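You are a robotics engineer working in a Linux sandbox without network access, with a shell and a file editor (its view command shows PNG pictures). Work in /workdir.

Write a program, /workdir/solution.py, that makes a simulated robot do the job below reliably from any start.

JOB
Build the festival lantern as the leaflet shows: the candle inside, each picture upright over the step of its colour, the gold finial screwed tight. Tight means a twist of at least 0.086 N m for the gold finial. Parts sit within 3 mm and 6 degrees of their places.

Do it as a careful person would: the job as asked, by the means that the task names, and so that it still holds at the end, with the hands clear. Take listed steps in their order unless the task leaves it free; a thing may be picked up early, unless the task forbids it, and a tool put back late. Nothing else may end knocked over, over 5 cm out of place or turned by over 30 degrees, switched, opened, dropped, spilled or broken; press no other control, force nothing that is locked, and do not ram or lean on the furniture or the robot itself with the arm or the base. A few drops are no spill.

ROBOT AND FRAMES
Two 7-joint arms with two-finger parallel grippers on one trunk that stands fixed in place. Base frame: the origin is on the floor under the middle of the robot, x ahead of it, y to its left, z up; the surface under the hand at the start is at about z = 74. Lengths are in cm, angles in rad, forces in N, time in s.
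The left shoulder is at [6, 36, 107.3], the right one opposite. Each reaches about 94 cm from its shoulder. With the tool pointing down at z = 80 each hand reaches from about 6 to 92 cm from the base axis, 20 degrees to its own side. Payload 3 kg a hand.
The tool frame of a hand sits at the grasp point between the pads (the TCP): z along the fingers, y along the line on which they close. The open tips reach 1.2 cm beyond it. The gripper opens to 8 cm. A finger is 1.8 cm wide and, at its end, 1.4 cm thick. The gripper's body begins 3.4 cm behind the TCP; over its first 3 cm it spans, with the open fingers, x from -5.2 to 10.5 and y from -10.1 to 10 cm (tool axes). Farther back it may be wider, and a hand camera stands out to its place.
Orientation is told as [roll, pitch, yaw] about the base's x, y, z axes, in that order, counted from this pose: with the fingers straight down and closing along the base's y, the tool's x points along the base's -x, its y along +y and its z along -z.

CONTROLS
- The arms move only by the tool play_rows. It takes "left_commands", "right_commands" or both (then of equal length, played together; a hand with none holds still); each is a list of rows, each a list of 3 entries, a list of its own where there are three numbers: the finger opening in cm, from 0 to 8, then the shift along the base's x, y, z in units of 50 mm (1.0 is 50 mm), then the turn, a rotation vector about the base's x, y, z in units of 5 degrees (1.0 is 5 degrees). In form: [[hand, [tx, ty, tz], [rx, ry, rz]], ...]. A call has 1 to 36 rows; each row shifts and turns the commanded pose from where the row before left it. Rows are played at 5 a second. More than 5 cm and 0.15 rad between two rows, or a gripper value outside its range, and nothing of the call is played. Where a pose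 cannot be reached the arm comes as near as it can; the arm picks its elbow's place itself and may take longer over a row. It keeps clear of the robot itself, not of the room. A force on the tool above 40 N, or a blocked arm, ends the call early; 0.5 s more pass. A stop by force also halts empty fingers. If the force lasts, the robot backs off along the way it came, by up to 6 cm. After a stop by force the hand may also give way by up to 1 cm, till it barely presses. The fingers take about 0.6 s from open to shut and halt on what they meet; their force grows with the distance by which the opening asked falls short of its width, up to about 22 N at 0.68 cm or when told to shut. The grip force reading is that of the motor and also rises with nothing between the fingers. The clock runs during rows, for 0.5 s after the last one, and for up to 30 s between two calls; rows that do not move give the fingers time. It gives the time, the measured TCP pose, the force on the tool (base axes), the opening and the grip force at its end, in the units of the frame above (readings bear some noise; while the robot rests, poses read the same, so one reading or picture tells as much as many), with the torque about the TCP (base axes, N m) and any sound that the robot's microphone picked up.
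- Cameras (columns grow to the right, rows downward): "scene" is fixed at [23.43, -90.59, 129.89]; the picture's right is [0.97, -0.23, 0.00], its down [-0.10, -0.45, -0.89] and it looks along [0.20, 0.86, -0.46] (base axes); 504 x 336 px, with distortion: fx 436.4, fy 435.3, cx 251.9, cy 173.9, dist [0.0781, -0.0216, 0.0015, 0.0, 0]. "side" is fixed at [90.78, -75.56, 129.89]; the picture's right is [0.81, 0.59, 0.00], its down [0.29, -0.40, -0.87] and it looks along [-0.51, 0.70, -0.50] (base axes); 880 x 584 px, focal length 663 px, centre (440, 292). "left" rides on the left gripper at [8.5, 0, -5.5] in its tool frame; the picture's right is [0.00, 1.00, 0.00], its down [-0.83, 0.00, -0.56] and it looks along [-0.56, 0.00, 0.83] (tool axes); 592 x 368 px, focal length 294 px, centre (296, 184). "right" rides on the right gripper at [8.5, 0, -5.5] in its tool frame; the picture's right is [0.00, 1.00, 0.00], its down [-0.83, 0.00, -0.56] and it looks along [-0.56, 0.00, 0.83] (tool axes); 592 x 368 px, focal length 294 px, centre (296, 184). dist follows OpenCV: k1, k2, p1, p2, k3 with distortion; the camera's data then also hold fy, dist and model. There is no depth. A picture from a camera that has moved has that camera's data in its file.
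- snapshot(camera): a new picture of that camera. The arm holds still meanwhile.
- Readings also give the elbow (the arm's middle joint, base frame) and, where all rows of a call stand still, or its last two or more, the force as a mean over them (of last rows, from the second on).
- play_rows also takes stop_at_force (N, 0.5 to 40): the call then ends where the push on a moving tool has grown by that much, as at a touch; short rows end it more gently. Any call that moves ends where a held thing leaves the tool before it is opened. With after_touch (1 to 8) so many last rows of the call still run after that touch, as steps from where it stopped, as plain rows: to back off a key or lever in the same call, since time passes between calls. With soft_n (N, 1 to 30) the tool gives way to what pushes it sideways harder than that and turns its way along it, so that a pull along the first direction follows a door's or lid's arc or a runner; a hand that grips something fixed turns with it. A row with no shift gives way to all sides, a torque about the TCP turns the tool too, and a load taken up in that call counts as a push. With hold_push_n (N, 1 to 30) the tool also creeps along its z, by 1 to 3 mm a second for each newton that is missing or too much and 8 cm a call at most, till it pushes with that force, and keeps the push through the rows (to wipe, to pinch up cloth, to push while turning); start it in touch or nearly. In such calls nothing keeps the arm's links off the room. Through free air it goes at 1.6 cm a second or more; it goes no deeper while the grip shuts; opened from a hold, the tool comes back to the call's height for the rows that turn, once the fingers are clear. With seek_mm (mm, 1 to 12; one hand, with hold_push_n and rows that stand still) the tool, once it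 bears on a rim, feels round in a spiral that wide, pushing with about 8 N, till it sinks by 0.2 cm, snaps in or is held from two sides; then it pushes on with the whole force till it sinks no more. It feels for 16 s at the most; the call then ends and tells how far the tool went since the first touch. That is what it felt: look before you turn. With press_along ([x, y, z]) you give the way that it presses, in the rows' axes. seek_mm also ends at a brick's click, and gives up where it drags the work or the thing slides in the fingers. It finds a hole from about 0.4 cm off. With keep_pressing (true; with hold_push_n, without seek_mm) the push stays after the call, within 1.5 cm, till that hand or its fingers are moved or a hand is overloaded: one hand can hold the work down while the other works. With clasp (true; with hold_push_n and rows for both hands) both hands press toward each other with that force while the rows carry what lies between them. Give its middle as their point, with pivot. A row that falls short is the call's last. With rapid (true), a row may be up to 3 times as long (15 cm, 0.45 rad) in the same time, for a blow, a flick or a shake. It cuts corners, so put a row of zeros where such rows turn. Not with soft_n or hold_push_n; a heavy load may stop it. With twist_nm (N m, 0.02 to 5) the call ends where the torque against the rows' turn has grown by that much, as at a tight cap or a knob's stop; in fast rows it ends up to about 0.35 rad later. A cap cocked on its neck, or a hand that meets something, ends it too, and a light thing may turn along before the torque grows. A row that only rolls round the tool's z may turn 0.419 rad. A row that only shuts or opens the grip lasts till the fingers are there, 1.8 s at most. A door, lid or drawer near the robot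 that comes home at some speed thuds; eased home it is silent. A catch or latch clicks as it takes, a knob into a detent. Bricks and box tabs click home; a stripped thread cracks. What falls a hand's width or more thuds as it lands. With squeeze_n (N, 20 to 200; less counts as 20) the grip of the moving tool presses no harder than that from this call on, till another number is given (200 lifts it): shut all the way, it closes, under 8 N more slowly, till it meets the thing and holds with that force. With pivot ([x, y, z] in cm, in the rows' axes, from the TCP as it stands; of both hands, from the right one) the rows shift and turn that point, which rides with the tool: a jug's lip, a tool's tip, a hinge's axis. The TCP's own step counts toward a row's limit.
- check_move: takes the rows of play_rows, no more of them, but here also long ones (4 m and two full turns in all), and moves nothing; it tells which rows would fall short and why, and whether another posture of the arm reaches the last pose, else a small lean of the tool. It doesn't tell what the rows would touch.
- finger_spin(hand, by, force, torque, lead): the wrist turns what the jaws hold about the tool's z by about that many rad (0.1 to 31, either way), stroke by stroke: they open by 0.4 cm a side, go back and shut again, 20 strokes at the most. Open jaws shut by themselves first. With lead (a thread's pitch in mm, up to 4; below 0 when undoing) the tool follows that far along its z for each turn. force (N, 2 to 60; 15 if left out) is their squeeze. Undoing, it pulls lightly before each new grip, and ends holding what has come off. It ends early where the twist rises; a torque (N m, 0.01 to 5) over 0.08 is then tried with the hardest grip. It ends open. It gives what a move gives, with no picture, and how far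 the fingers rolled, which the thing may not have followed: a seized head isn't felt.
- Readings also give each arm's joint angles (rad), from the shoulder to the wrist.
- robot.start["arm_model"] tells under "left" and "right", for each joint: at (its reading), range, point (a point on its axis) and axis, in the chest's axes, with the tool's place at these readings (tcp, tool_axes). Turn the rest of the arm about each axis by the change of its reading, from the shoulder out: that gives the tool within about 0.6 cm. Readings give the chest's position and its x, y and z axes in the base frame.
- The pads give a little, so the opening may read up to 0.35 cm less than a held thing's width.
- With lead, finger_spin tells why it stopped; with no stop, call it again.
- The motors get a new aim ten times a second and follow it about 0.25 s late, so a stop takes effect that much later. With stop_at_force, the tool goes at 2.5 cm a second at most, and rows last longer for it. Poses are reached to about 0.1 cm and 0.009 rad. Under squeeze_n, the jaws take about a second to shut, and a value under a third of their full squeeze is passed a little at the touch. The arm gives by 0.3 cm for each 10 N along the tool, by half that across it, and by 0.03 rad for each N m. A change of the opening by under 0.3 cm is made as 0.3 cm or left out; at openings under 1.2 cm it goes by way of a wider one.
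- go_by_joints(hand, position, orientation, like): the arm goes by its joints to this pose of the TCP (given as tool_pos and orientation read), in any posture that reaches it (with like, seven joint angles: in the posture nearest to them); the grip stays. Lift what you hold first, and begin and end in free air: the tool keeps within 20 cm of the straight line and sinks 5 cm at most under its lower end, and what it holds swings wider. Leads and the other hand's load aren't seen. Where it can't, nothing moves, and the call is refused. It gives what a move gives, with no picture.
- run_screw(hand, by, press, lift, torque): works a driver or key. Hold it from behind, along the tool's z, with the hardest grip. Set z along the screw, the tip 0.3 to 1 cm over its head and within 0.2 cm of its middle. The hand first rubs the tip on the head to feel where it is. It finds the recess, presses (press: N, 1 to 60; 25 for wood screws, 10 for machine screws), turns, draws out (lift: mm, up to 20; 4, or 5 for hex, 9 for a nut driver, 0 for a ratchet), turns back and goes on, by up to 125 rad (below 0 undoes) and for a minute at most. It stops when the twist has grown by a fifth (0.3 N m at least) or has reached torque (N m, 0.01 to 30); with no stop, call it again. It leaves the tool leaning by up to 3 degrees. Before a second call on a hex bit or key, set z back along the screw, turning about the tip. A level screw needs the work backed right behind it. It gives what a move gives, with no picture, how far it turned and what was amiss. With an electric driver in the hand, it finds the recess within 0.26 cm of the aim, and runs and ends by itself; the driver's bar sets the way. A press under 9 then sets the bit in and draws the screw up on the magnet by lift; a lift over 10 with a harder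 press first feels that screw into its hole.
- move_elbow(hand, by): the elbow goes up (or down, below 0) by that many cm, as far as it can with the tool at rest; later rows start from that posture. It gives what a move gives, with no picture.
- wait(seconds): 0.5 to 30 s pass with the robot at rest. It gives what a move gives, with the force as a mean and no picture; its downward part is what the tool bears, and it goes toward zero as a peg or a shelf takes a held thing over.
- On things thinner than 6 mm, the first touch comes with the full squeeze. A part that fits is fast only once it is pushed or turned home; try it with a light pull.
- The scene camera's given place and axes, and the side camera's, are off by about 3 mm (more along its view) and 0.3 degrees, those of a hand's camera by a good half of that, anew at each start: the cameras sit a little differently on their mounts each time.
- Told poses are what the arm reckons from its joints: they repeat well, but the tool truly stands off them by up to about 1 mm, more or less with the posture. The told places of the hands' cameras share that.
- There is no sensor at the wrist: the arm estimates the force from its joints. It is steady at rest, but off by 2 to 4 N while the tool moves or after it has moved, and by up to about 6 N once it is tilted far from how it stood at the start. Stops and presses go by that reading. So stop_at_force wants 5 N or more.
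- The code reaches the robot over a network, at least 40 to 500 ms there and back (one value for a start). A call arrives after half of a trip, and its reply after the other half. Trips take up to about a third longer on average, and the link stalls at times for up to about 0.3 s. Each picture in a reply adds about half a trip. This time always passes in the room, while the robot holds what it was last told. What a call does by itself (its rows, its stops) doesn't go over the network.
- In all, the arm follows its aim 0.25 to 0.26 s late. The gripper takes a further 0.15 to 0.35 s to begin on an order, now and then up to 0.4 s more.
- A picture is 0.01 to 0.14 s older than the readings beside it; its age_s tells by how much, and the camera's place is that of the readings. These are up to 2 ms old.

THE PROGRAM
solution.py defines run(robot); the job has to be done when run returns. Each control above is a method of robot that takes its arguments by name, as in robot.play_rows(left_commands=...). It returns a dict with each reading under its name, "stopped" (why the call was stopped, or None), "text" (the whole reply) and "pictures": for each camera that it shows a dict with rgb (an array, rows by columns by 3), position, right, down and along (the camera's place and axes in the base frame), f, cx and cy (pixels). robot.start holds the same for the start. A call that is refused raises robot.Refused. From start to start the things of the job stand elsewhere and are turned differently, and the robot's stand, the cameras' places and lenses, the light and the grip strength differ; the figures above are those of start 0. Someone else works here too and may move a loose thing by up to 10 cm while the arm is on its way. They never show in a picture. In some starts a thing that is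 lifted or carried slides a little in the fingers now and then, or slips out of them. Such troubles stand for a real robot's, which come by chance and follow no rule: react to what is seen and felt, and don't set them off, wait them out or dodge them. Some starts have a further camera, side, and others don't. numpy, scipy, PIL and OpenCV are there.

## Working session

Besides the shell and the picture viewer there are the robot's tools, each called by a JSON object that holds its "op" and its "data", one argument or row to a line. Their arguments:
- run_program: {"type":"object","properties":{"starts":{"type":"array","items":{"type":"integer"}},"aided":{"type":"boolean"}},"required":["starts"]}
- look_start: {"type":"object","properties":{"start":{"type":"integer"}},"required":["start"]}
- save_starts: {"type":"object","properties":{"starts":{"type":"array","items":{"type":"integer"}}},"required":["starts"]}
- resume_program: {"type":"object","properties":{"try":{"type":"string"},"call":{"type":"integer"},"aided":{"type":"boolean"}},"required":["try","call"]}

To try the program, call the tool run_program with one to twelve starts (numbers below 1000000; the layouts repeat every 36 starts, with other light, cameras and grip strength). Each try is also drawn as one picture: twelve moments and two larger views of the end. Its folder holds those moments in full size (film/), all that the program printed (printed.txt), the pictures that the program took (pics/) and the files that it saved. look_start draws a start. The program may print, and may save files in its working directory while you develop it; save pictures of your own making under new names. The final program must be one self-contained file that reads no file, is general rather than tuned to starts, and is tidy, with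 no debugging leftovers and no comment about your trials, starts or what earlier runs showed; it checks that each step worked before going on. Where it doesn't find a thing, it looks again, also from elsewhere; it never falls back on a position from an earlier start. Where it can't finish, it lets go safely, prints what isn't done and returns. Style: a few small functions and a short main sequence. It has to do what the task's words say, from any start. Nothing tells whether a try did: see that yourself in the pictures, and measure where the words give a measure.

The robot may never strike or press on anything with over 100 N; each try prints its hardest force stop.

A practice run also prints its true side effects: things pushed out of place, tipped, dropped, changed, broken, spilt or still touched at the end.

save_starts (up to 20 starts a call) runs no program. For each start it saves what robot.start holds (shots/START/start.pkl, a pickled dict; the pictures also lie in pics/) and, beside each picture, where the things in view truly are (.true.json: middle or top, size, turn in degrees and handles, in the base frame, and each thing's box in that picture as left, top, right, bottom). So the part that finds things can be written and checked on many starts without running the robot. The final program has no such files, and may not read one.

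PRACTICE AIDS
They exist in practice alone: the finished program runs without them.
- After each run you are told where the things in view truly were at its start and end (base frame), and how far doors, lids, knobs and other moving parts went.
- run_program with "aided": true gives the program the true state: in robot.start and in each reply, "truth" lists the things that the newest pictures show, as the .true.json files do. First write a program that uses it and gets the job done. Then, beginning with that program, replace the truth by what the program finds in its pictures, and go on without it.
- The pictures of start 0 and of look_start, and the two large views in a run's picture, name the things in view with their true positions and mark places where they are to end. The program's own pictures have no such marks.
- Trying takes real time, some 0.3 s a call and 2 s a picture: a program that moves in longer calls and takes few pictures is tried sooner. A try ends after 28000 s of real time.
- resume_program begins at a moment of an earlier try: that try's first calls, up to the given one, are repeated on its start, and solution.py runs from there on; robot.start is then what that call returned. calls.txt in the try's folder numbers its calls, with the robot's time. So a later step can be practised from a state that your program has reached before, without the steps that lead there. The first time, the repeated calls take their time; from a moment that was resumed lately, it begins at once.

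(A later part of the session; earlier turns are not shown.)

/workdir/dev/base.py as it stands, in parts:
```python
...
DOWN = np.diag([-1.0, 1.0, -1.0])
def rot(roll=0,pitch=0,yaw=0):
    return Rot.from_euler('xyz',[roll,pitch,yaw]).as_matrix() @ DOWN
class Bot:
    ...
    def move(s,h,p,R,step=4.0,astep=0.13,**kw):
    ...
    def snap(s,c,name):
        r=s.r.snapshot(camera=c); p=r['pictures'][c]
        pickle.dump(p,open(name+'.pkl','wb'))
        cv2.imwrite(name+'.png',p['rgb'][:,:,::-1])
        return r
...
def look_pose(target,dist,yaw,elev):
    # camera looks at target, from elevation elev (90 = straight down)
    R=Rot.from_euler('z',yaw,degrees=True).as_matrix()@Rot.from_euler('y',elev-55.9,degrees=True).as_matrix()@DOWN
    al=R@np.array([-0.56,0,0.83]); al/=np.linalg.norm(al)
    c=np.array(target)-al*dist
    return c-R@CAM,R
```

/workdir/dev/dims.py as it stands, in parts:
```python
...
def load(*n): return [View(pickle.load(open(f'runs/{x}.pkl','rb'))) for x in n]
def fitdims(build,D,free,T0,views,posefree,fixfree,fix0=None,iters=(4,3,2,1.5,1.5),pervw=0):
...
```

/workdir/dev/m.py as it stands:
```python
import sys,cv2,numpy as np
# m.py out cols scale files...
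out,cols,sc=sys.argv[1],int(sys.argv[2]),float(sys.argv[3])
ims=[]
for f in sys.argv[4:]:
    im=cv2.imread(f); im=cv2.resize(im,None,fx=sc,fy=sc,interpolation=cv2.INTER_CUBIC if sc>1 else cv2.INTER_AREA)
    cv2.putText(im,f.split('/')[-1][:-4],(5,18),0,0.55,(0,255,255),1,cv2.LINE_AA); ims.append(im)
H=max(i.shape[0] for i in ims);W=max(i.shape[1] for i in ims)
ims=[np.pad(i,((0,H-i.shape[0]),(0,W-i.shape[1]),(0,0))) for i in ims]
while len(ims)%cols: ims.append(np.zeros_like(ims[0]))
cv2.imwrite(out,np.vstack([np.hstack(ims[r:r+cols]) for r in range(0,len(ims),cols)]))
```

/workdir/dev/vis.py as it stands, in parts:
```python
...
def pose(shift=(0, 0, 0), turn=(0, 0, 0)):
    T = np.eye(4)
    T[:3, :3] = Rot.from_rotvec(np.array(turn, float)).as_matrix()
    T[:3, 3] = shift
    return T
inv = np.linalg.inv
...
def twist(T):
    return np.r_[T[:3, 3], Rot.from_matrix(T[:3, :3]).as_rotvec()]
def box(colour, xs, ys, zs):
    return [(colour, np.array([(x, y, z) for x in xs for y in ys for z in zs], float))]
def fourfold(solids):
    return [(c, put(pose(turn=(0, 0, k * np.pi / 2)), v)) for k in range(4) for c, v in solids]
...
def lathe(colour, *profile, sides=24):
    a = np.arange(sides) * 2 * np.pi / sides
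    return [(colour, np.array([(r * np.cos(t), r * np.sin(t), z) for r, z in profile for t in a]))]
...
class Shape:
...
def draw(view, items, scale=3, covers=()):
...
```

View /workdir/dev/a.png

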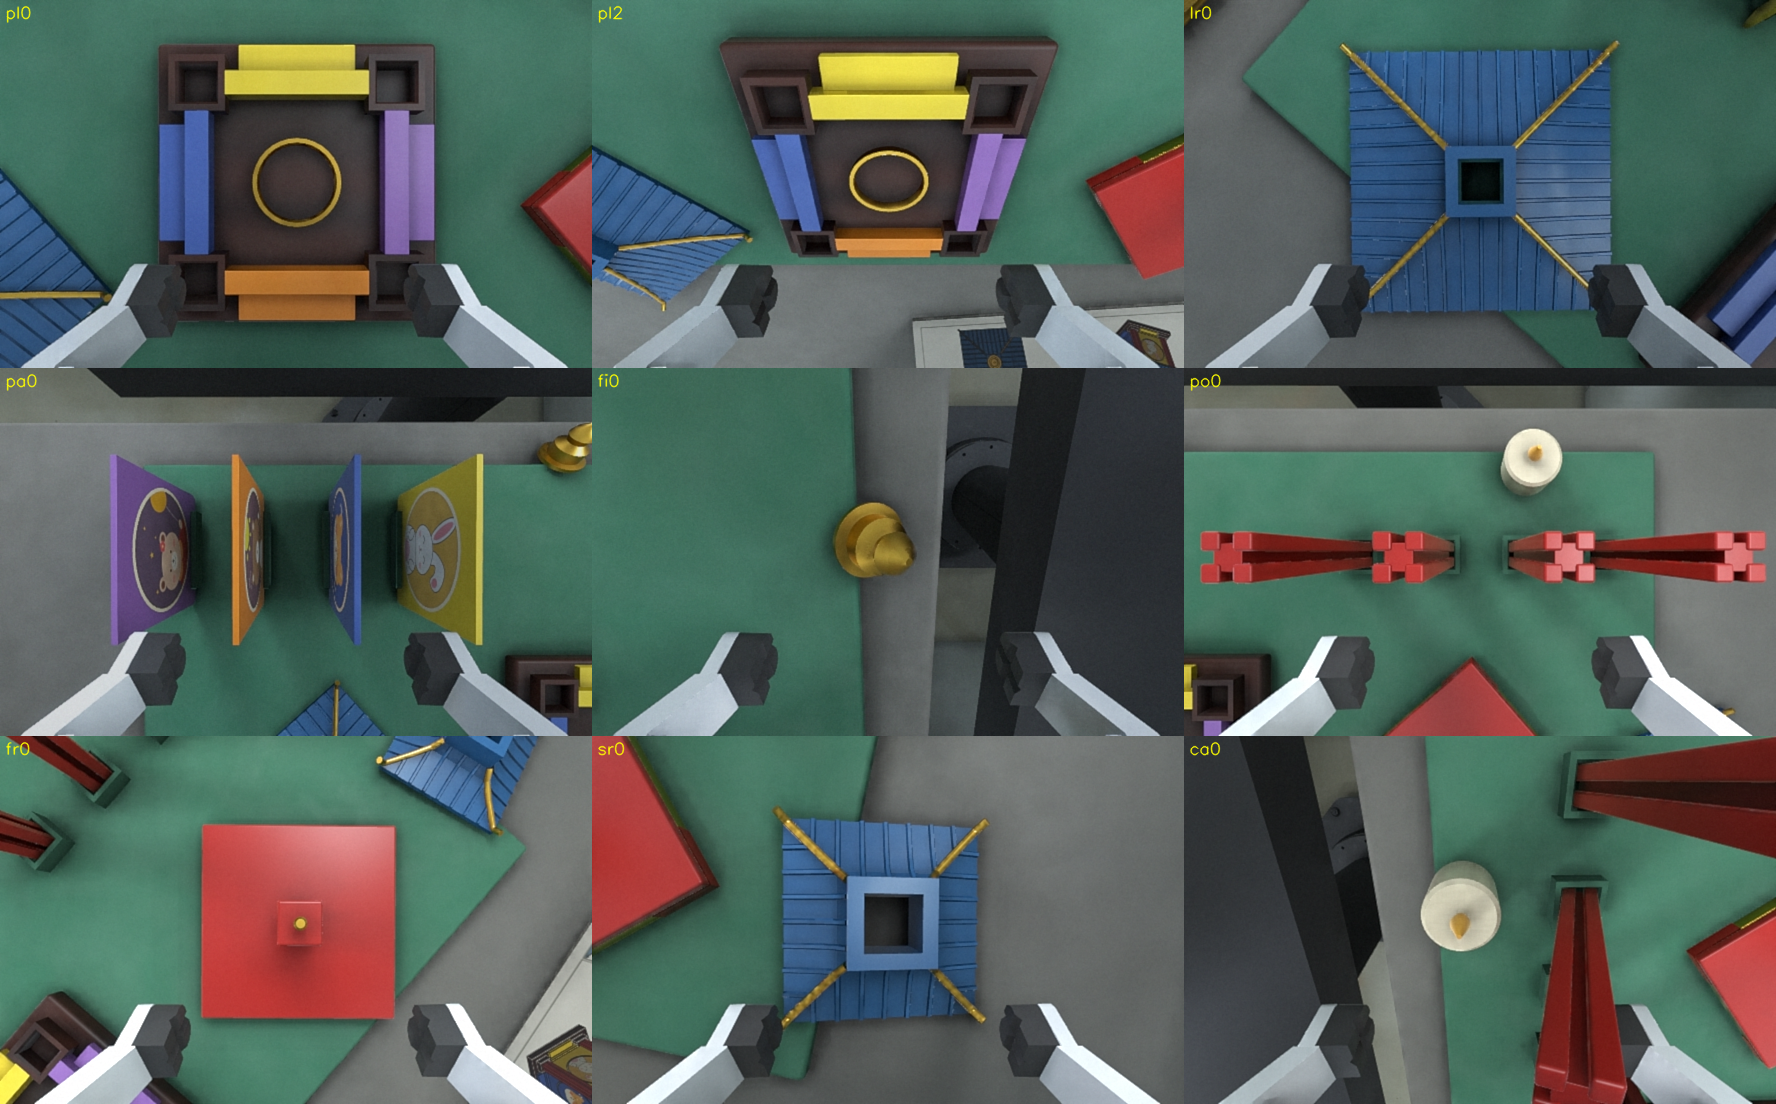

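```bash
cd /workdir; python dev/m.py dev/a.png 3 1 runs/004_start0/{fr1,lr1}.png runs/003_start0/{frame0,lroof0}.png runs/009_start4/{top0b,large0b}.png runs/008_start3/{small_hand,gold_hand,battery_hand,small_side,small_under,gold_side}.png; python - <<'E'
import pickle,json
s=pickle.load(open('shots/0/start.pkl','rb'))
print(s['arm_model']['left'])
print(json.load(open('shots/0/pics/000_side.true.json'))['things'][:3])
E
```

```text
{'at': [0.37717, -0.12147, 0.09425, 2.16735, 0.01274, 1.09467, 0.4653], 'range': [[-2.86234, 2.86234], [-1.72788, 1.72788], [-2.86234, 2.86234], [0.10472, 3.03687], [-2.86234, 2.86234], [-0.57596, 3.12414], [-3.64774, 2.07694]], 'point': [[6.0, 36.0, 0.0], [6.0, 36.0, 0.0], [2.44, 37.41, 31.37], [9.74, 33.69, 32.36], [43.58, 16.6, 22.12], [43.58, 16.6, 22.12], [51.45, 12.65, 11.42]], 'axis': [[0.0, 0.0, -1.0], [0.3683, 0.9297, 0.0], [0.1126, -0.0446, -0.9926], [0.4534, 0.8912, 0.0114], [-0.7947, 0.3985, 0.4578], [0.4483, 0.8939, 0.0001], [-0.0005, 0.0002, 1.0]], 'slides': [False, False, False, False, False, False, False], 'tcp': [51.46, 12.65, 1.42], 'tool_axes': [[-1.0, -0.0004, -0.0005], [-0.0004, 1.0, -0.0002], [0.0005, -0.0002, -1.0]]}
[{'name': 'lantern plinth', 'centre': [48.5, -6.2, 76.4], 'size': [15.0, 15.0, 2.4], 'yaw': -90.0, 'tilt': 0, 'foot_top_z': [75.2, 77.6], 'box': [414, 298, 555, 385]}, {'name': 'battery candle', 'centre': [27.1, 20.7, 77.8], 'size': [3.8, 3.8, 5.3], 'yaw': -80.0, 'tilt': 0, 'foot_top_z': [75.2, 80.5], 'box': [465, 223, 471, 246]}, {'name': 'lantern post', 'centre': [33.5, 26.3, 81.4], 'size': [1.8, 1.8, 12.4], 'yaw': -90.0, 'tilt': 0, 'foot_top_z': [75.2, 87.6], 'box': [505, 177, 521, 238]}]
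```

View /workdir/dev/a.png

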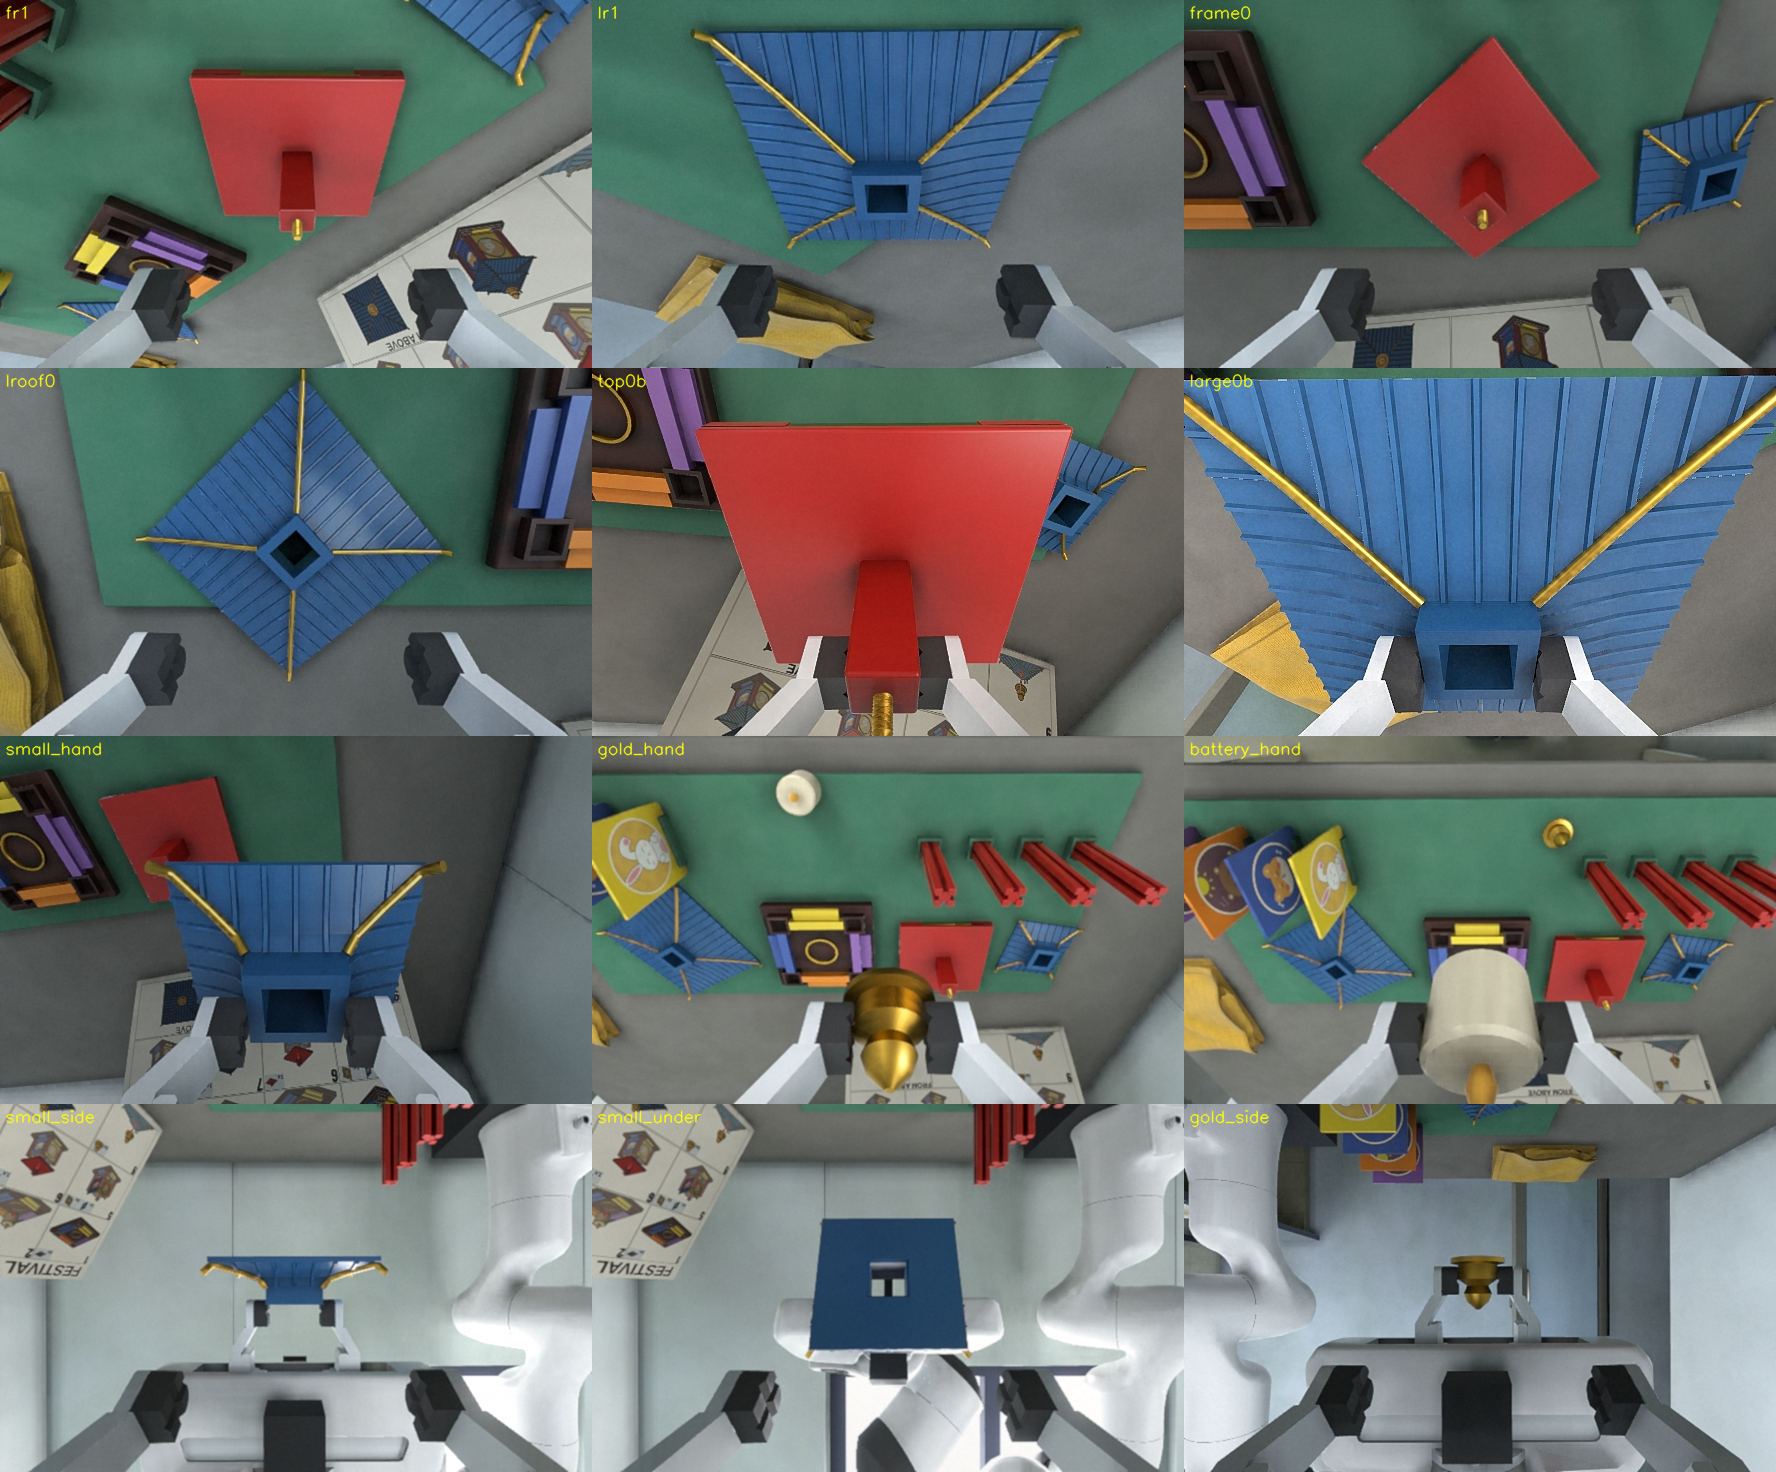

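```bash
cd /workdir; cat > dev/dims2.py <<'E'
import sys; sys.path.insert(0,'dev')
from dims import *
def frame(D):
    return box('red',(-D['w'],D['w']),(-D['w'],D['w']),(D['z0'],D['z1']))+box('red',(-D['c'],D['c']),(-D['c'],D['c']),(D['z1'],D['zc']))+fourfold(box('red',(D['si'],D['so']),(D['si'],D['so']),(0,D['z0'])))+lathe('gold',(D['r'],D['zc']),(D['r'],D['zs']),sides=12)
FD=dict(w=6.5,z0=1.0,z1=1.5,c=1.1,zc=7.0,si=3.6,so=6.4,r=.3,zs=8.2)
vs=load('004_start0/fr0','004_start0/fr1','003_start0/frame0')
T0=pose((50.5,15.9,75.2),(0,0,np.radians(41)))
D,T,fix=fitdims(frame,FD,[],T0,vs,np.array([1,1,0,0,0,1]),np.ones(6),iters=(6,5,4))
D,T,fix=fitdims(frame,D,['z0','z1','zc','si','so','zs','w'],T,vs,np.array([1,1,0,0,0,1]),np.ones(6),fix,iters=(4,4,3,3,2,1.5,1.5))
sh=Shape(frame(D))
ims=[draw(v,[(sh,T)],3)[0:900,450:1400] for v in vs[:2]]
v=load('009_start4/top0b')[0]
import re
print(v.T)
for n in ['009_start4/top0b','009_start7/top0b']:
    v=load(n)[0]
    tool=v.T@inv(np.array([[0,-.829,-.559,8.5],[1,0,0,0],[0,-.559,.829,-5.5],[0,0,0,1]]))
    T1=tool@pose((0,0,6.3),(np.pi,0,0))
    D1,T1,_=fitdims(frame,D,[],T1,[v],np.ones(6),np.zeros(6),iters=(10,8,6,4,3))
    D1,T1,_=fitdims(frame,D,['z0','c','zc','si','so','r'],T1,[v],np.ones(6),np.zeros(6),iters=(5,4,3,2,2))
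    print(twist(inv(tool)@T1))
    ims.append(draw(v,[(Shape(frame(D1)),T1)],3)[100:1104,250:1200][-900:] if n[9]=='4' else draw(v,[(Shape(frame(D1)),T1)],3)[100:1000,250:1200])
cv2.imwrite('dev/a.png',np.vstack([np.hstack(ims[:2]),np.hstack(ims[2:])]))
E
python dev/dims2.py
```

```text
{}
pose [50.425 15.92  75.2    0.     0.     0.712] fix [-0.213 -0.168 -0.506 -0.003  0.001 -0.   ] med 0.35585683107629507
{'z0': np.float64(1.061), 'z1': np.float64(1.349), 'zc': np.float64(7.085), 'si': np.float64(3.635), 'so': np.float64(6.647), 'zs': np.float64(8.226), 'w': np.float64(6.665)}
pose [50.435 15.941 75.2    0.     0.     0.71 ] fix [-0.186 -0.157 -0.913 -0.001  0.     0.001] med 0.280587655075351
[[-0.104  0.821  0.562 49.01 ]
 [ 0.995  0.086  0.059 13.47 ]
 [ 0.001  0.565 -0.825 99.05 ]
 [ 0.     0.     0.     1.   ]]
{}
pose [57.805 14.273 86.844  0.01   0.007 -3.033] fix [0. 0. 0. 0. 0. 0.] med 0.4249773058890831
{'z0': np.float64(0.841), 'c': np.float64(1.1), 'zc': np.float64(7.203), 'si': np.float64(3.611), 'so': np.float64(6.592), 'r': np.float64(0.312)}
pose [57.814 14.275 86.834  0.014  0.007 -3.031] fix [0. 0. 0. 0. 0. 0.] med 0.2359145159230991
[-0.251 -0.124  6.777  3.138 -0.01   0.003]
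{}
pose [54.338 21.384 86.774 -0.014 -0.01  -3.12 ] fix [0. 0. 0. 0. 0. 0.] med 0.41728896240454105
{'z0': np.float64(1.36), 'c': np.float64(1.096), 'zc': np.float64(7.203), 'si': np.float64(3.653), 'so': np.float64(6.57), 'r': np.float64(0.303)}
pose [54.362 21.397 86.725 -0.001 -0.006 -3.124] fix [0. 0. 0. 0. 0. 0.] med 0.18745887256267224
[-0.183 -0.069  6.86  -3.138 -0.005  0.006]
```

View /workdir/dev/a.png

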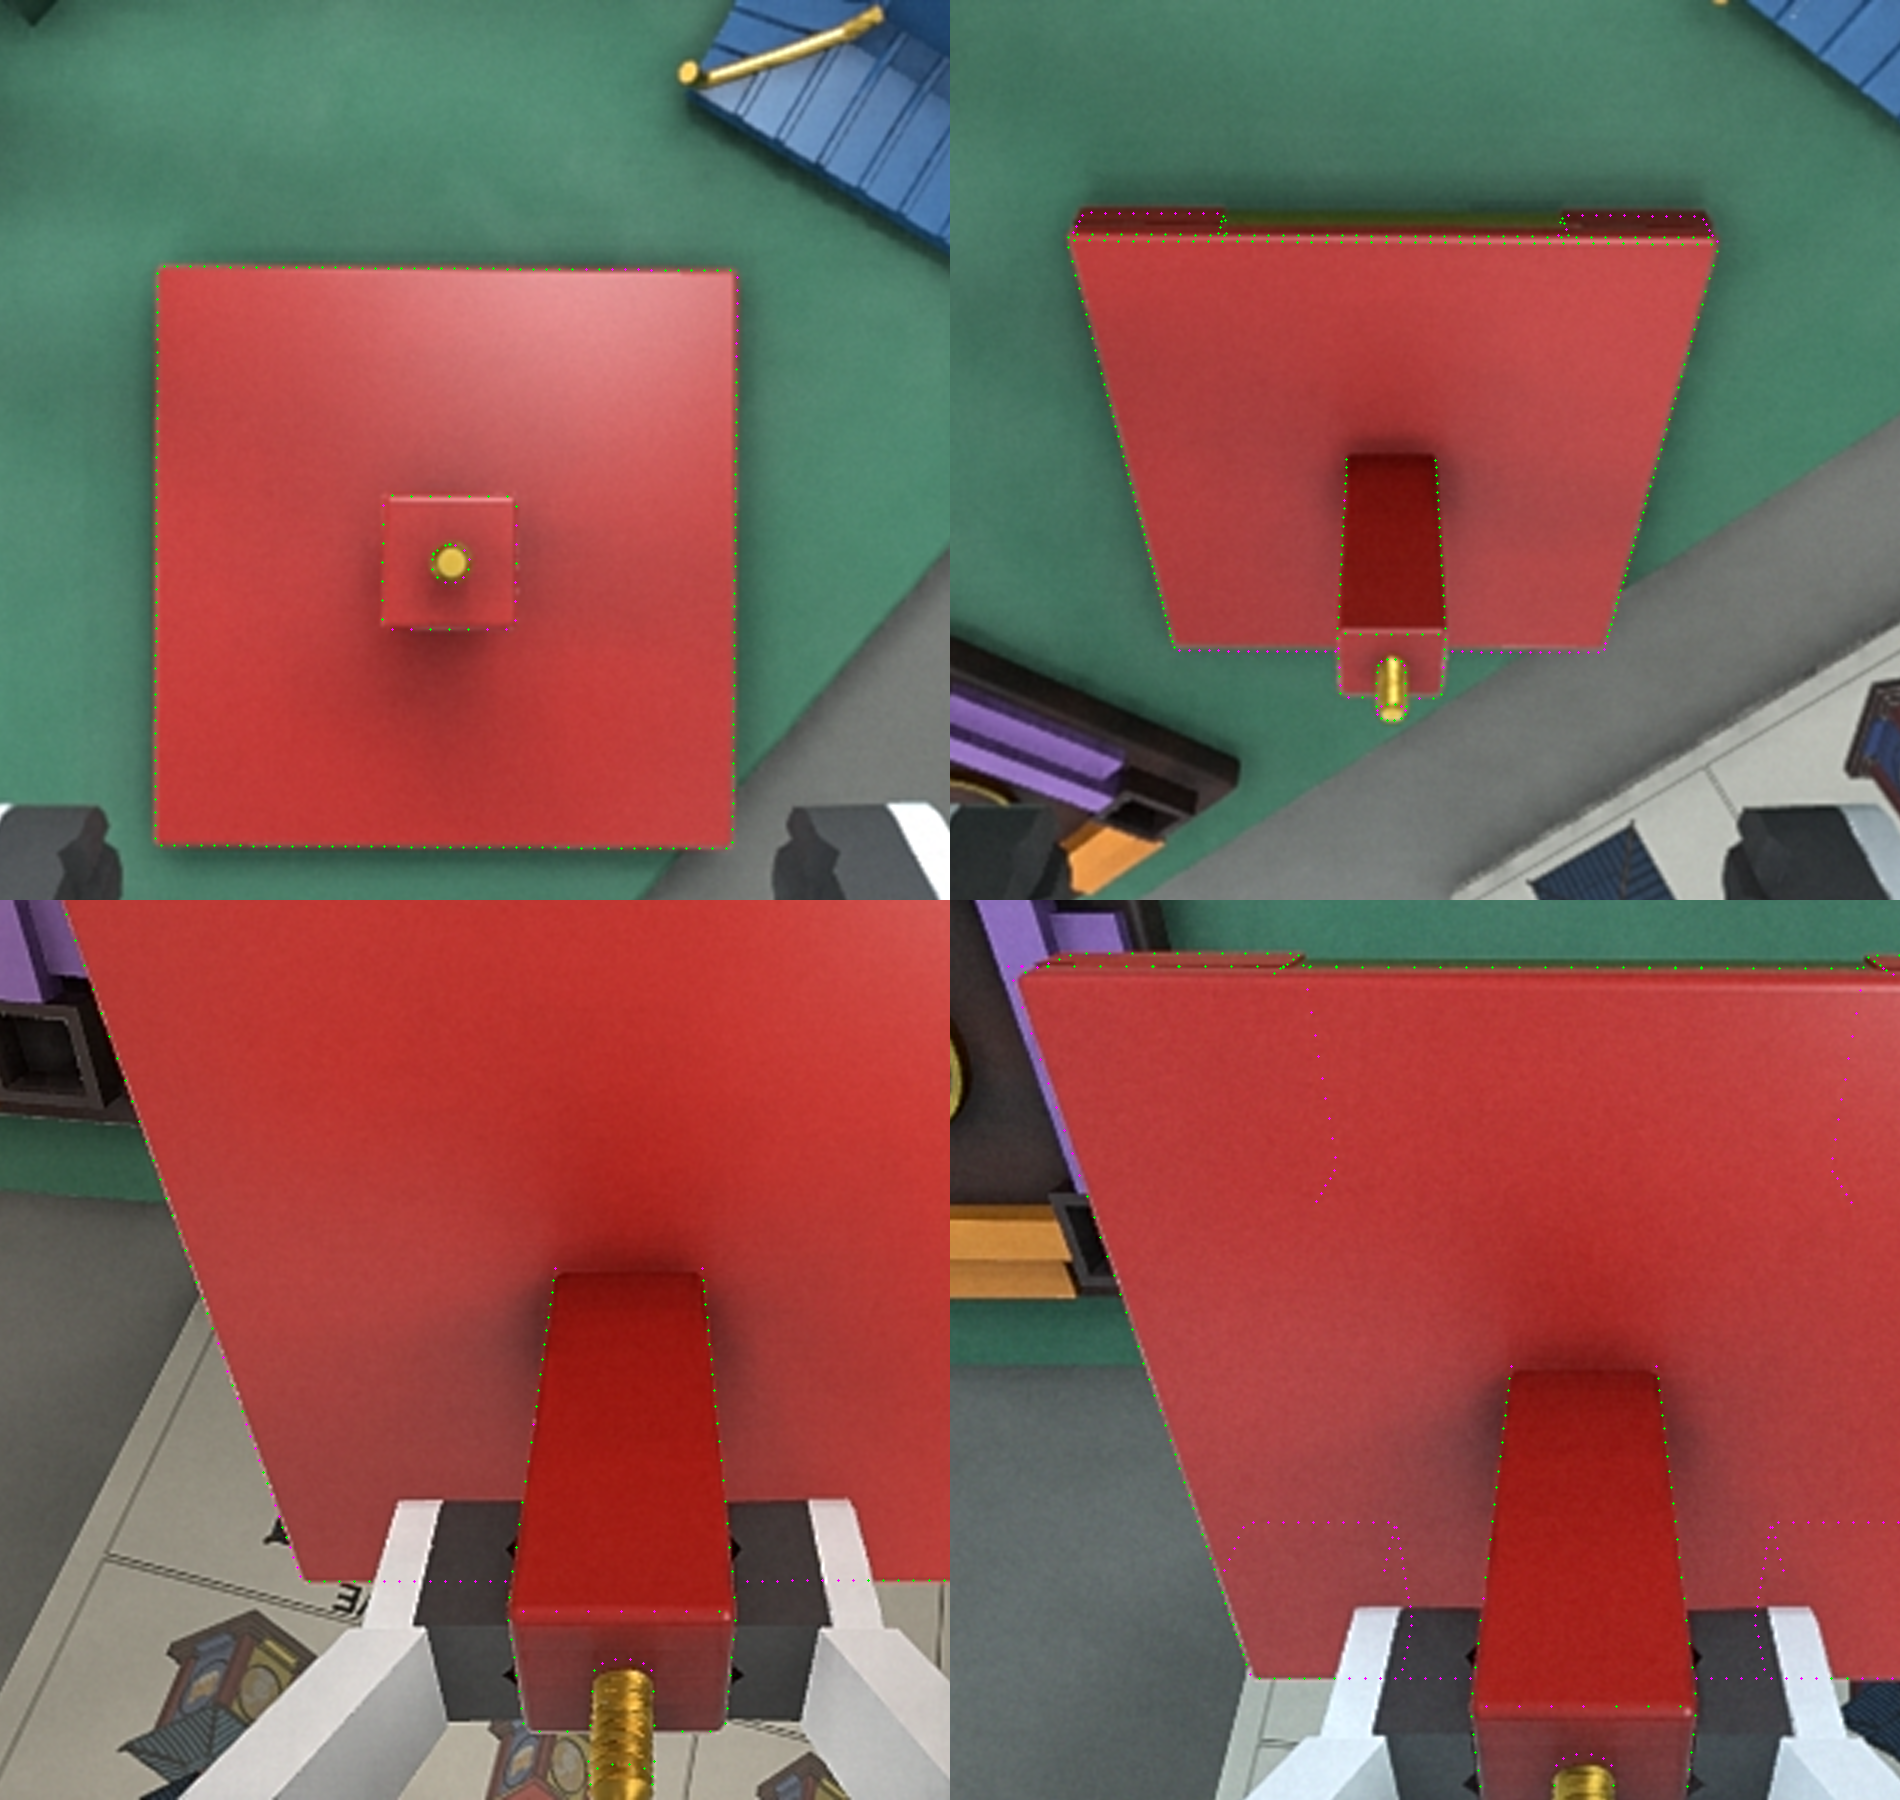

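```bash
cd /workdir; cp runs/008_start3/solution.py /tmp/s8.py; sed -n '/^def run/,$p' /tmp/s8.py; cat runs/008_start3/printed.txt | head -30; ls runs/008_start3/pics | head -4; cat runs/008_start3/pics/*left.json | head -30; head -c 600 runs/008_start3/calls.txt
```

```text
def run(robot):
    b=Bot(robot)
    T={t['name']:t for t in robot.start['truth']}
    def grip(h,g,**kw):
        b.grip[h]=g; b.last=robot.play_rows(**{h+'_commands':[[g,[0,0,0],[0,0,0]]]*2},**kw); print('grip',b.last[h+'_finger_gap'],b.last[h+'_grip_force'],b.last[h+'_wrist_force'])
    def show(h,name,z,op,drop,dist):
        o='left' if h=='right' else 'right'; sg=1 if h=='right' else -1
        b.move(o,[42,sg*36,108],DOWN)
        t=T[name]; yaw=np.radians((t['yaw']+45)%90-45) if 'roof' in name or 'frame' in name else 0
        c=np.array([*t['centre'][:2],z]); R=rot(0,0,yaw); n=name.split()[0]
        b.move(h,[c[0],c[1],104],R); grip(h,op); b.move(h,c+[0,0,6],R); b.snap(h,n+'_pre'); b.move(h,c,R,step=1.5,stop_at_force=8)
        grip(h,0); b.move(h,[c[0],c[1],104],R); print('weight',robot.wait(seconds=1)[h+'_wrist_force']); b.snap(h,n+'_hand')
        S=np.array([46,-sg*6,104.]); b.move(h,S,rot(0,0,sg*np.pi/2))
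        p,Rl=look_pose(S-[0,0,drop],dist+4,-sg*90,0); b.move(o,p,Rl); b.snap(o,n+'_side'); print(n,'side',b.pose(h))
        b.move(h,S,DOWN); b.snap(o,n+'_side2'); print(n,'side2',b.pose(h))
        Rt=Rot.from_euler('x',sg*65,degrees=True).as_matrix()@rot(0,0,sg*np.pi/2)
        b.move(h,S+[0,-sg*2,-drop/2],Rt); b.snap(o,n+'_under'); print(n,'under',b.pose(h))
        b.move(o,[42,sg*36,108],DOWN)
        b.move(h,[c[0],c[1],104],R); b.move(h,c+[0,0,2],R); b.move(h,c,R,step=.5,stop_at_force=8); grip(h,op); b.move(h,[c[0],c[1],104],R); grip(h,8)
    show('right','gold finial',77.0,5,0,14)
    show('right','battery candle',78.0,6,1,14)
    show('right','large roof',78.5,6,2,20)
    show('left','top frame',81.5,5,4,20)
    show('left','small roof',78.3,6,2,16)
left move err [-0.08  0.01 -0.03] [ 0.    -0.002  0.   ] [] 2.3
right move err [-0.09  0.02 -0.02] [-0.002 -0.002 -0.002] [] 5.3
grip 5.0 0.1 [1.2, 0.4, 0.7]
right move err [-0.08  0.1  -0.05] [-0.002  0.     0.   ] [] 8.4
right move err [ 0.05 -0.15 -0.04] [-0.002  0.    -0.002] [] 11.4
grip 2.45 21.7 [-1.1, 0.0, -0.5]
right move err [ 0.1  -0.01 -0.05] [-0.002  0.    -0.002] [] 15.3
weight [-1.1, 0.7, -1.3]
right move err [-0.05  0.05  0.  ] [-0.002  0.003  0.   ] [] 20.1
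left move err [0.04 0.08 0.04] [ 0.004 -0.    -0.   ] [] 23.4
gold side (array([ 45.94,  -5.97, 103.98]), array([[ 8.20358119e-03, -9.99958350e-01, -3.99985473e-03],
       [-9.99966350e-01, -8.20351556e-03, -3.28142372e-05],
       [ 0.00000000e+00,  3.99998933e-03, -9.99992000e-01]]))
stopped stopped in row 12 (left hand): the force on the tool passed its limit at 50 N (the readings are from after the stop) (hand on the other arm); the commanded pose is now the measured one
right move err [-0.97 -0.07 -0.12] [ 0.024 -0.038  0.469] [] 26.3
gold side2 (array([ 45.03,  -6.07, 103.88]), array([[-0.89123408, -0.45247453,  0.03112247],
       [-0.45159589,  0.89166763,  0.03146421],
       [-0.04198765,  0.0139872 , -0.99902022]]))
right move err [-0.02 -0.11  0.01] [-0.001  0.012 -0.007] [] 29.5
gold under (array([ 45.98,  -8.11, 104.01]), array([[-0.01390134, -0.99990192,  0.00170499],
       [-0.42371668,  0.00743528,  0.90576426],
       [-0.9056881 ,  0.0118689 , -0.42377848]]))
left move err [-0.11  0.1   0.04] [-0.005  0.002  0.003] [] 33.1
right move err [ 0.07 -0.05  0.02] [ 0.002 -0.    -0.001] [] 36.7
right move err [-0.1   0.08  0.07] [ 0.005 -0.002  0.   ] [] 38.6
right move err [ 0.05 -0.01  0.  ] [-0.003  0.006  0.002] [] 40.3
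grip 4.96 0.0 [-0.2, 0.9, 0.8]
right move err [-0.07  0.    0.  ] [-0.003 -0.007  0.003] [] 43.8
grip 7.96 0.0 [-0.4, 0.4, -0.2]
left move err [-0.02 -0.02 -0.07] [ 0.004 -0.003  0.002] [] 45.9
000_left.json
000_left.png
000_right.json
000_right.png
{"position": [58.0, 19.89, 111.41], "right": [0.0008, 1.0, 0.0006], "down": [0.8269, -0.001, 0.5623], "along": [0.5623, 0.0001, -0.8269], "f": 293.8, "cx": 296.0, "cy": 184.0, "age_s": 0.025}{"position": [45.9, 12.11, 104.02], "right": [1.0, 0.0013, 0.0003], "down": [-0.0003, -0.0008, 1.0], "along": [0.0013, -1.0, -0.0008], "f": 293.8, "cx": 296.0, "cy": 184.0, "age_s": 0.046}{"position": [47.46, 13.47, 104.26], "right": [0.9998, 0.0154, 0.0163], "down": [-0.0162, -0.0078, 0.9999], "along": [0.0155, -0.9999, -0.0075], "f": 293.8, "cx": 296.0, "cy": 184.0, "age_s": 0.04}{"position": [47.35, 13.37, 104.27], "right": [0.9998, 0.0136, 0.0127], "down": [-0.0126, -0.0063, 0.9999], "along": [0.0137, -0.9999, -0.0061], "f": 293.8, "cx": 296.0, "cy": 184.0, "age_s": 0.042}{"position": [45.99, 12.05, 102.97], "right": [1.0, -0.0017, -0.0009], "down": [0.0009, 0.0021, 1.0], "along": [-0.0017, -1.0, 0.0021], "f": 293.8, "cx": 296.0, "cy": 184.0, "age_s": 0.033}{"position": [46.16, 12.32, 102.96], "right": [0.9999, -0.0007, -0.013], "down": [0.013, 0.016, 0.9998], "along": [-0.0004, -0.9999, 0.016], "f": 293.8, "cx": 296.0, "cy": 184.0, "age_s": 0.015}{"position": [45.99, 12.02, 102.99], "right": [1.0, -0.0014, 0.0011], "down": [-0.0011, -0.0001, 1.0], "along": [-0.0014, -1.0, -0.0001], "f": 293.8, "cx": 296.0, "cy": 184.0, "age_s": 0.015}{"position": [45.99, 18.05, 102.05], "right": [1.0, -0.0031, 0.0007], "down": [-0.0007, -0.0042, 1.0], "along": [-0.0031, -1.0, -0.0042], "f": 293.8, "cx": 296.0, "cy": 184.0, "age_s": 0.023}{"position":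 [45.98, 18.06, 102.07], "right": [1.0, -0.0001, -0.0005], "down": [0.0005, -0.0042, 1.0], "along": [-0.0001, -1.0, -0.0042], "f": 293.8, "cx": 296.0, "cy": 184.0, "age_s": 0.025}{"position": [45.96, 18.08, 102.08], "right": [1.0, -0.0, -0.0004], "down": [0.0004, -0.0043, 1.0], "along": [-0.0, -1.0, -0.0043], "f": 293.8, "cx": 296.0, "cy": 184.0, "age_s": 0.034}{"position": [41.66, 11.82, 92.96], "right": [-0.0003, 1.0, -0.0011], "down": [0.8259, 0.0009, 0.5639], "along": [0.5639, -0.0008, -0.8259], "f": 293.8, "cx": 296.0, "cy": 184.0, "age_s": 0.02}{"position": [41.74, 11.88, 99.47], "right": [0.0008, 1.0, 0.0017], "down": [0.8264, -0.0016, 0.5629], "along": [0.5629, 0.0009, -0.8264], "f": 293.8, "cx": 296.0, "cy": 184.0, "age_s": 0.021}{"position": [40.3, 27.19, 89.81], "right": [0.1505, 0.9886, -0.0035], "down": [0.8174, -0.1225, 0.5629], "along": [0.5561, -0.0876, -0.8265], "f": 293.8, "cx": 296.0, "cy": 184.0, "age_s": 0.019}{"position": [40.34, 27.26, 109.42], "right": [0.1517, 0.9885, -0.0001], "down": [0.8192, -0.1258, 0.5596], "along": [0.5531, -0.085, -0.8288], "f": 293.8, "cx": 296.0, "cy": 184.0, "age_s": 0.033}1 2.3 s play_rows
2 5.3 s play_rows
3 6.7 s play_rows
4 8.4 s play_rows
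5 8.4 s snapshot
6 11.4 s play_rows
7 13.3 s play_rows
8 15.3 s play_rows
9 16.8 s wait
10 16.9 s snapshot
11 20.1 s play_rows
12 23.4 s play_rows
13 23.5 s snapshot
14 26.3 s play_rows
15 26.4 s snapshot
16 29.5 s play_rows
17 29.6 s snapshot
18 33.1 s play_rows
19 36.7 s play_rows
20 38.6 s play_rows
21 40.3 s play_rows
22 41.6 s play_rows
23 43.8 s play_rows
24 45.2 s play_rows
25 45.9 s play_rows
26 47.1 s play_rows
27 48.5 s play_rows
28 50.4 s play_rows
29 50.5 s snapshot
30 53.5 s play_rows
31 55.0 s play_rows
32 57
```

```bash
cd /workdir; sed -i 's/^        print(h,.move err.*$//; s/pickle.dump(p,open/p=dict(p,tool=s.pose(c)); pickle.dump(p,open/' dev/base.py; cp dev/base.py solution.py; cat >> solution.py <<'E'
def run(robot):
    b=Bot(robot)
    T={t['name']:t for t in robot.start['truth']}
    park={'left':[40,40,110],'right':[40,-48,110]}
    def grip(h,g,**kw):
        b.grip[h]=g; b.last=robot.play_rows(**{h+'_commands':[[g,[0,0,0],[0,0,0]]]*2},**kw); print('grip',b.last[h+'_finger_gap'],b.last[h+'_grip_force'],b.last[h+'_wrist_force'])
    def views(h,name,tag,z,lst):
        c=np.array([*T[name]['centre'][:2],z])
        for k,(d,yaw,el) in enumerate(lst):
            p,R=look_pose(c,d,yaw,el); b.move(h,p,R); b.snap(h,f'{tag}{k}')
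    def show(h,name,z,op,drop,dist):
        o='left' if h=='right' else 'right'; sg=1 if h=='right' else -1
        t=T[name]; yaw=np.radians((t['yaw']+45)%90-45)
        c=np.array([*t['centre'][:2],z]); R=rot(0,0,yaw); n=name.split()[0]
        b.move(h,[c[0],c[1],104],R); grip(h,op); b.move(h,c+[0,0,6],R); b.snap(h,n+'_pre'); b.move(h,c,R,step=1.5,stop_at_force=10); b.snap(h,n+'_at')
        grip(h,0); b.move(h,[c[0],c[1],104],R); b.snap(h,n+'_hand')
        S=np.array([46,-sg*8,104.]); b.move(h,S,rot(0,0,sg*np.pi/2))
        p,Rl=look_pose(S-[0,0,drop],dist+4,-sg*90,0); b.move(o,p,Rl); b.snap(o,n+'_side'); print(n,'side',b.pose(h))
        Rt=Rot.from_euler('x',sg*70,degrees=True).as_matrix()@rot(0,0,sg*np.pi/2)
        b.move(h,S+[0,-sg*2,-drop],Rt); b.snap(o,n+'_under'); print(n,'under',b.pose(h))
        b.move(o,park[o],DOWN)
        b.move(h,[c[0],c[1],104],R); b.move(h,c+[0,0,2],R); b.move(h,c,R,step=.5,stop_at_force=8); grip(h,op); b.move(h,[c[0],c[1],104],R); grip(h,8)
    b.move('right',park['right'],DOWN)
    views('left','lantern plinth','L',77,[(30,-25,88),(22,-25,56),(26,-85,60),(22,35,56),(34,-20,65),(20,-25,80)])
    views('left','top frame','F',79,[(24,-45,56),(24,40,56),(24,0,85),(24,-100,56)])
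    show('left','top frame',81.5,5,5,17)
    b.move('left',park['left'],DOWN)
    views('right','lantern plinth','R',77,[(30,25,88),(22,25,56),(26,85,60),(22,-35,56),(34,20,65),(20,25,80)])
    views('right','large roof','G',77,[(24,45,56),(24,-40,56),(24,0,85),(24,100,56)])
    show('right','large roof',78.5,6,2.5,19)
E
```

```text
(no output)
```

{"op": "run_program", "data": {
  "starts": [0],
  "aided": true
}}

```text
start 0: the program ran to its end; ended at 147 s after 84 calls; force stops 0; side effects: none; picture: runs/010_start0/film.png
truly, at the start (base frame, cm): lantern plinth middle [48.5, -6.2, 76.4], turned -90.0 degrees; battery candle middle [27.1, 20.7, 77.8], turned -80.0 degrees; lantern post middle [33.5, 26.3, 81.4], turned -90.0 degrees; lantern post middle [33.5, 20.3, 81.4], turned -90.0 degrees; lantern post middle [33.5, 14.3, 81.4], turned -90.0 degrees; lantern post middle [33.5, 8.3, 81.4], turned -90.0 degrees; yellow picture panel middle [32.5, -22.2, 80.4], turned 0.0 degrees; blue picture panel middle [32.5, -27.8, 80.4], turned 0.0 degrees; orange picture panel middle [32.5, -33.4, 80.4], turned 0.0 degrees; purple picture panel middle [32.5, -39.0, 80.4], turned 0.0 degrees; top frame middle [50.5, 15.9, 79.3], turned 41.0 degrees; large roof middle [54.3, -27.9, 76.7], turned 132.0 degrees; small roof middle [51.2, 33.2, 76.2], turned -78.0 degrees; gold finial middle [24.1, -8.9, 76.2], turned 64.0 degrees; green craft board middle [42.5, -6.2, 75.3], turned -90.0 degrees; lantern leaflet middle [78.1, 18.6, 87.3], turned -82.0 degrees
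truly, at the end (base frame, cm): lantern plinth middle [48.5, -6.2, 76.4], turned -90.0 degrees; battery candle middle [27.1, 20.7, 77.8], turned -80.0 degrees; lantern post middle [33.5, 26.3, 81.4], turned -90.0 degrees; lantern post middle [33.5, 20.3, 81.4], turned -90.0 degrees; lantern post middle [33.5, 14.3, 81.4], turned -90.0 degrees; lantern post middle [33.5, 8.3, 81.4], turned -90.0 degrees; yellow picture panel middle [32.5, -22.2, 80.4], turned 0.0 degrees; blue picture panel middle [32.5, -27.8, 80.4], turned 0.0 degrees; orange picture panel middle [32.5, -33.4, 80.4], turned 0.0 degrees; purple picture panel middle [32.5, -39.0, 80.4], turned 0.0 degrees; top frame middle [51.4, 11.1, 79.3], turned 16.0 degrees; large roof middle [49.8, -33.1, 76.7], turned 130.0 degrees; small roof middle [51.2, 33.2, 76.2], turned -78.0 degrees; gold finial middle [24.1, -8.9, 76.2], turned 64.0 degrees; green craft board middle [42.5, -6.2, 75.3], turned -90.0 degrees; yellow t-shirt middle [61.6, -56.1, 75.2], its own corners (two of the hem, then the upper outer ends) [[49.1, -49.0, 74.2], [50.4, -48.7, 75.2], [59.2, -57.2, 75.6], [59.7, -58.8, 74.5]], the middle of its top edge [51.9, -63.3, 74.9], 25% lying open
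grip 5.0 0.1 [-2.0, 0.5, -0.1]
grip 2.18 22.0 [-1.5, -0.1, 1.3]
top side (array([ 46.09,   7.99, 104.  ]), array([[ 0.00420363,  0.99998913,  0.0020168 ],
       [ 0.99998316, -0.00421165,  0.00399154],
       [ 0.00399999,  0.00199998, -0.99999   ]]))
top under (array([45.96, 10.03, 99.05]), array([[-1.28674659e-03,  9.99999009e-01,  5.71607883e-04],
       [ 3.38943531e-01,  9.73907647e-04, -9.40806215e-01],
       [-9.40805839e-01, -1.01683640e-03, -3.38944448e-01]]))
stopped stopped in row 16 (left hand): the held thing left the tool; the commanded pose is now the measured one
grip 5.0 0.1 [-0.6, -0.9, 0.8]
grip 7.99 0.1 [-0.9, 0.0, 0.5]
grip 5.99 0.1 [0.6, -0.1, -1.4]
grip 0.0 17.4 [0.3, -0.3, -0.2]
large side (array([ 46.07,  -8.  , 103.96]), array([[-0.00279632, -0.9999941 ,  0.0019944 ],
       [-0.99999409,  0.00279232, -0.00200558],
       [ 0.002     , -0.00199999, -0.999996  ]]))
large under (array([ 45.93,  -9.93, 101.49]), array([[-0.00233551, -0.99999073, -0.00361754],
       [-0.34363781, -0.00259469,  0.93909868],
       [-0.93909936,  0.0034364 , -0.34362856]]))
grip 6.01 0.1 [0.5, 1.2, 0.2]
grip 7.99 0.0 [0.7, 0.2, -0.6]
```

```bash
cd /workdir; d=$(ls -d runs/* | tail -1); echo $d; cat $d/printed.txt | head -40; python dev/m.py dev/a.png 2 1.6 $d/{top_side,top_under,large_side,large_under}.png
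```

```text
runs/010_start0
grip 5.0 0.1 [-2.0, 0.5, -0.1]
grip 2.18 22.0 [-1.5, -0.1, 1.3]
top side (array([ 46.09,   7.99, 104.  ]), array([[ 0.00420363,  0.99998913,  0.0020168 ],
       [ 0.99998316, -0.00421165,  0.00399154],
       [ 0.00399999,  0.00199998, -0.99999   ]]))
top under (array([45.96, 10.03, 99.05]), array([[-1.28674659e-03,  9.99999009e-01,  5.71607883e-04],
       [ 3.38943531e-01,  9.73907647e-04, -9.40806215e-01],
       [-9.40805839e-01, -1.01683640e-03, -3.38944448e-01]]))
stopped stopped in row 16 (left hand): the held thing left the tool; the commanded pose is now the measured one
grip 5.0 0.1 [-0.6, -0.9, 0.8]
grip 7.99 0.1 [-0.9, 0.0, 0.5]
grip 5.99 0.1 [0.6, -0.1, -1.4]
grip 0.0 17.4 [0.3, -0.3, -0.2]
large side (array([ 46.07,  -8.  , 103.96]), array([[-0.00279632, -0.9999941 ,  0.0019944 ],
       [-0.99999409,  0.00279232, -0.00200558],
       [ 0.002     , -0.00199999, -0.999996  ]]))
large under (array([ 45.93,  -9.93, 101.49]), array([[-0.00233551, -0.99999073, -0.00361754],
       [-0.34363781, -0.00259469,  0.93909868],
       [-0.93909936,  0.0034364 , -0.34362856]]))
grip 6.01 0.1 [0.5, 1.2, 0.2]
grip 7.99 0.0 [0.7, 0.2, -0.6]
```

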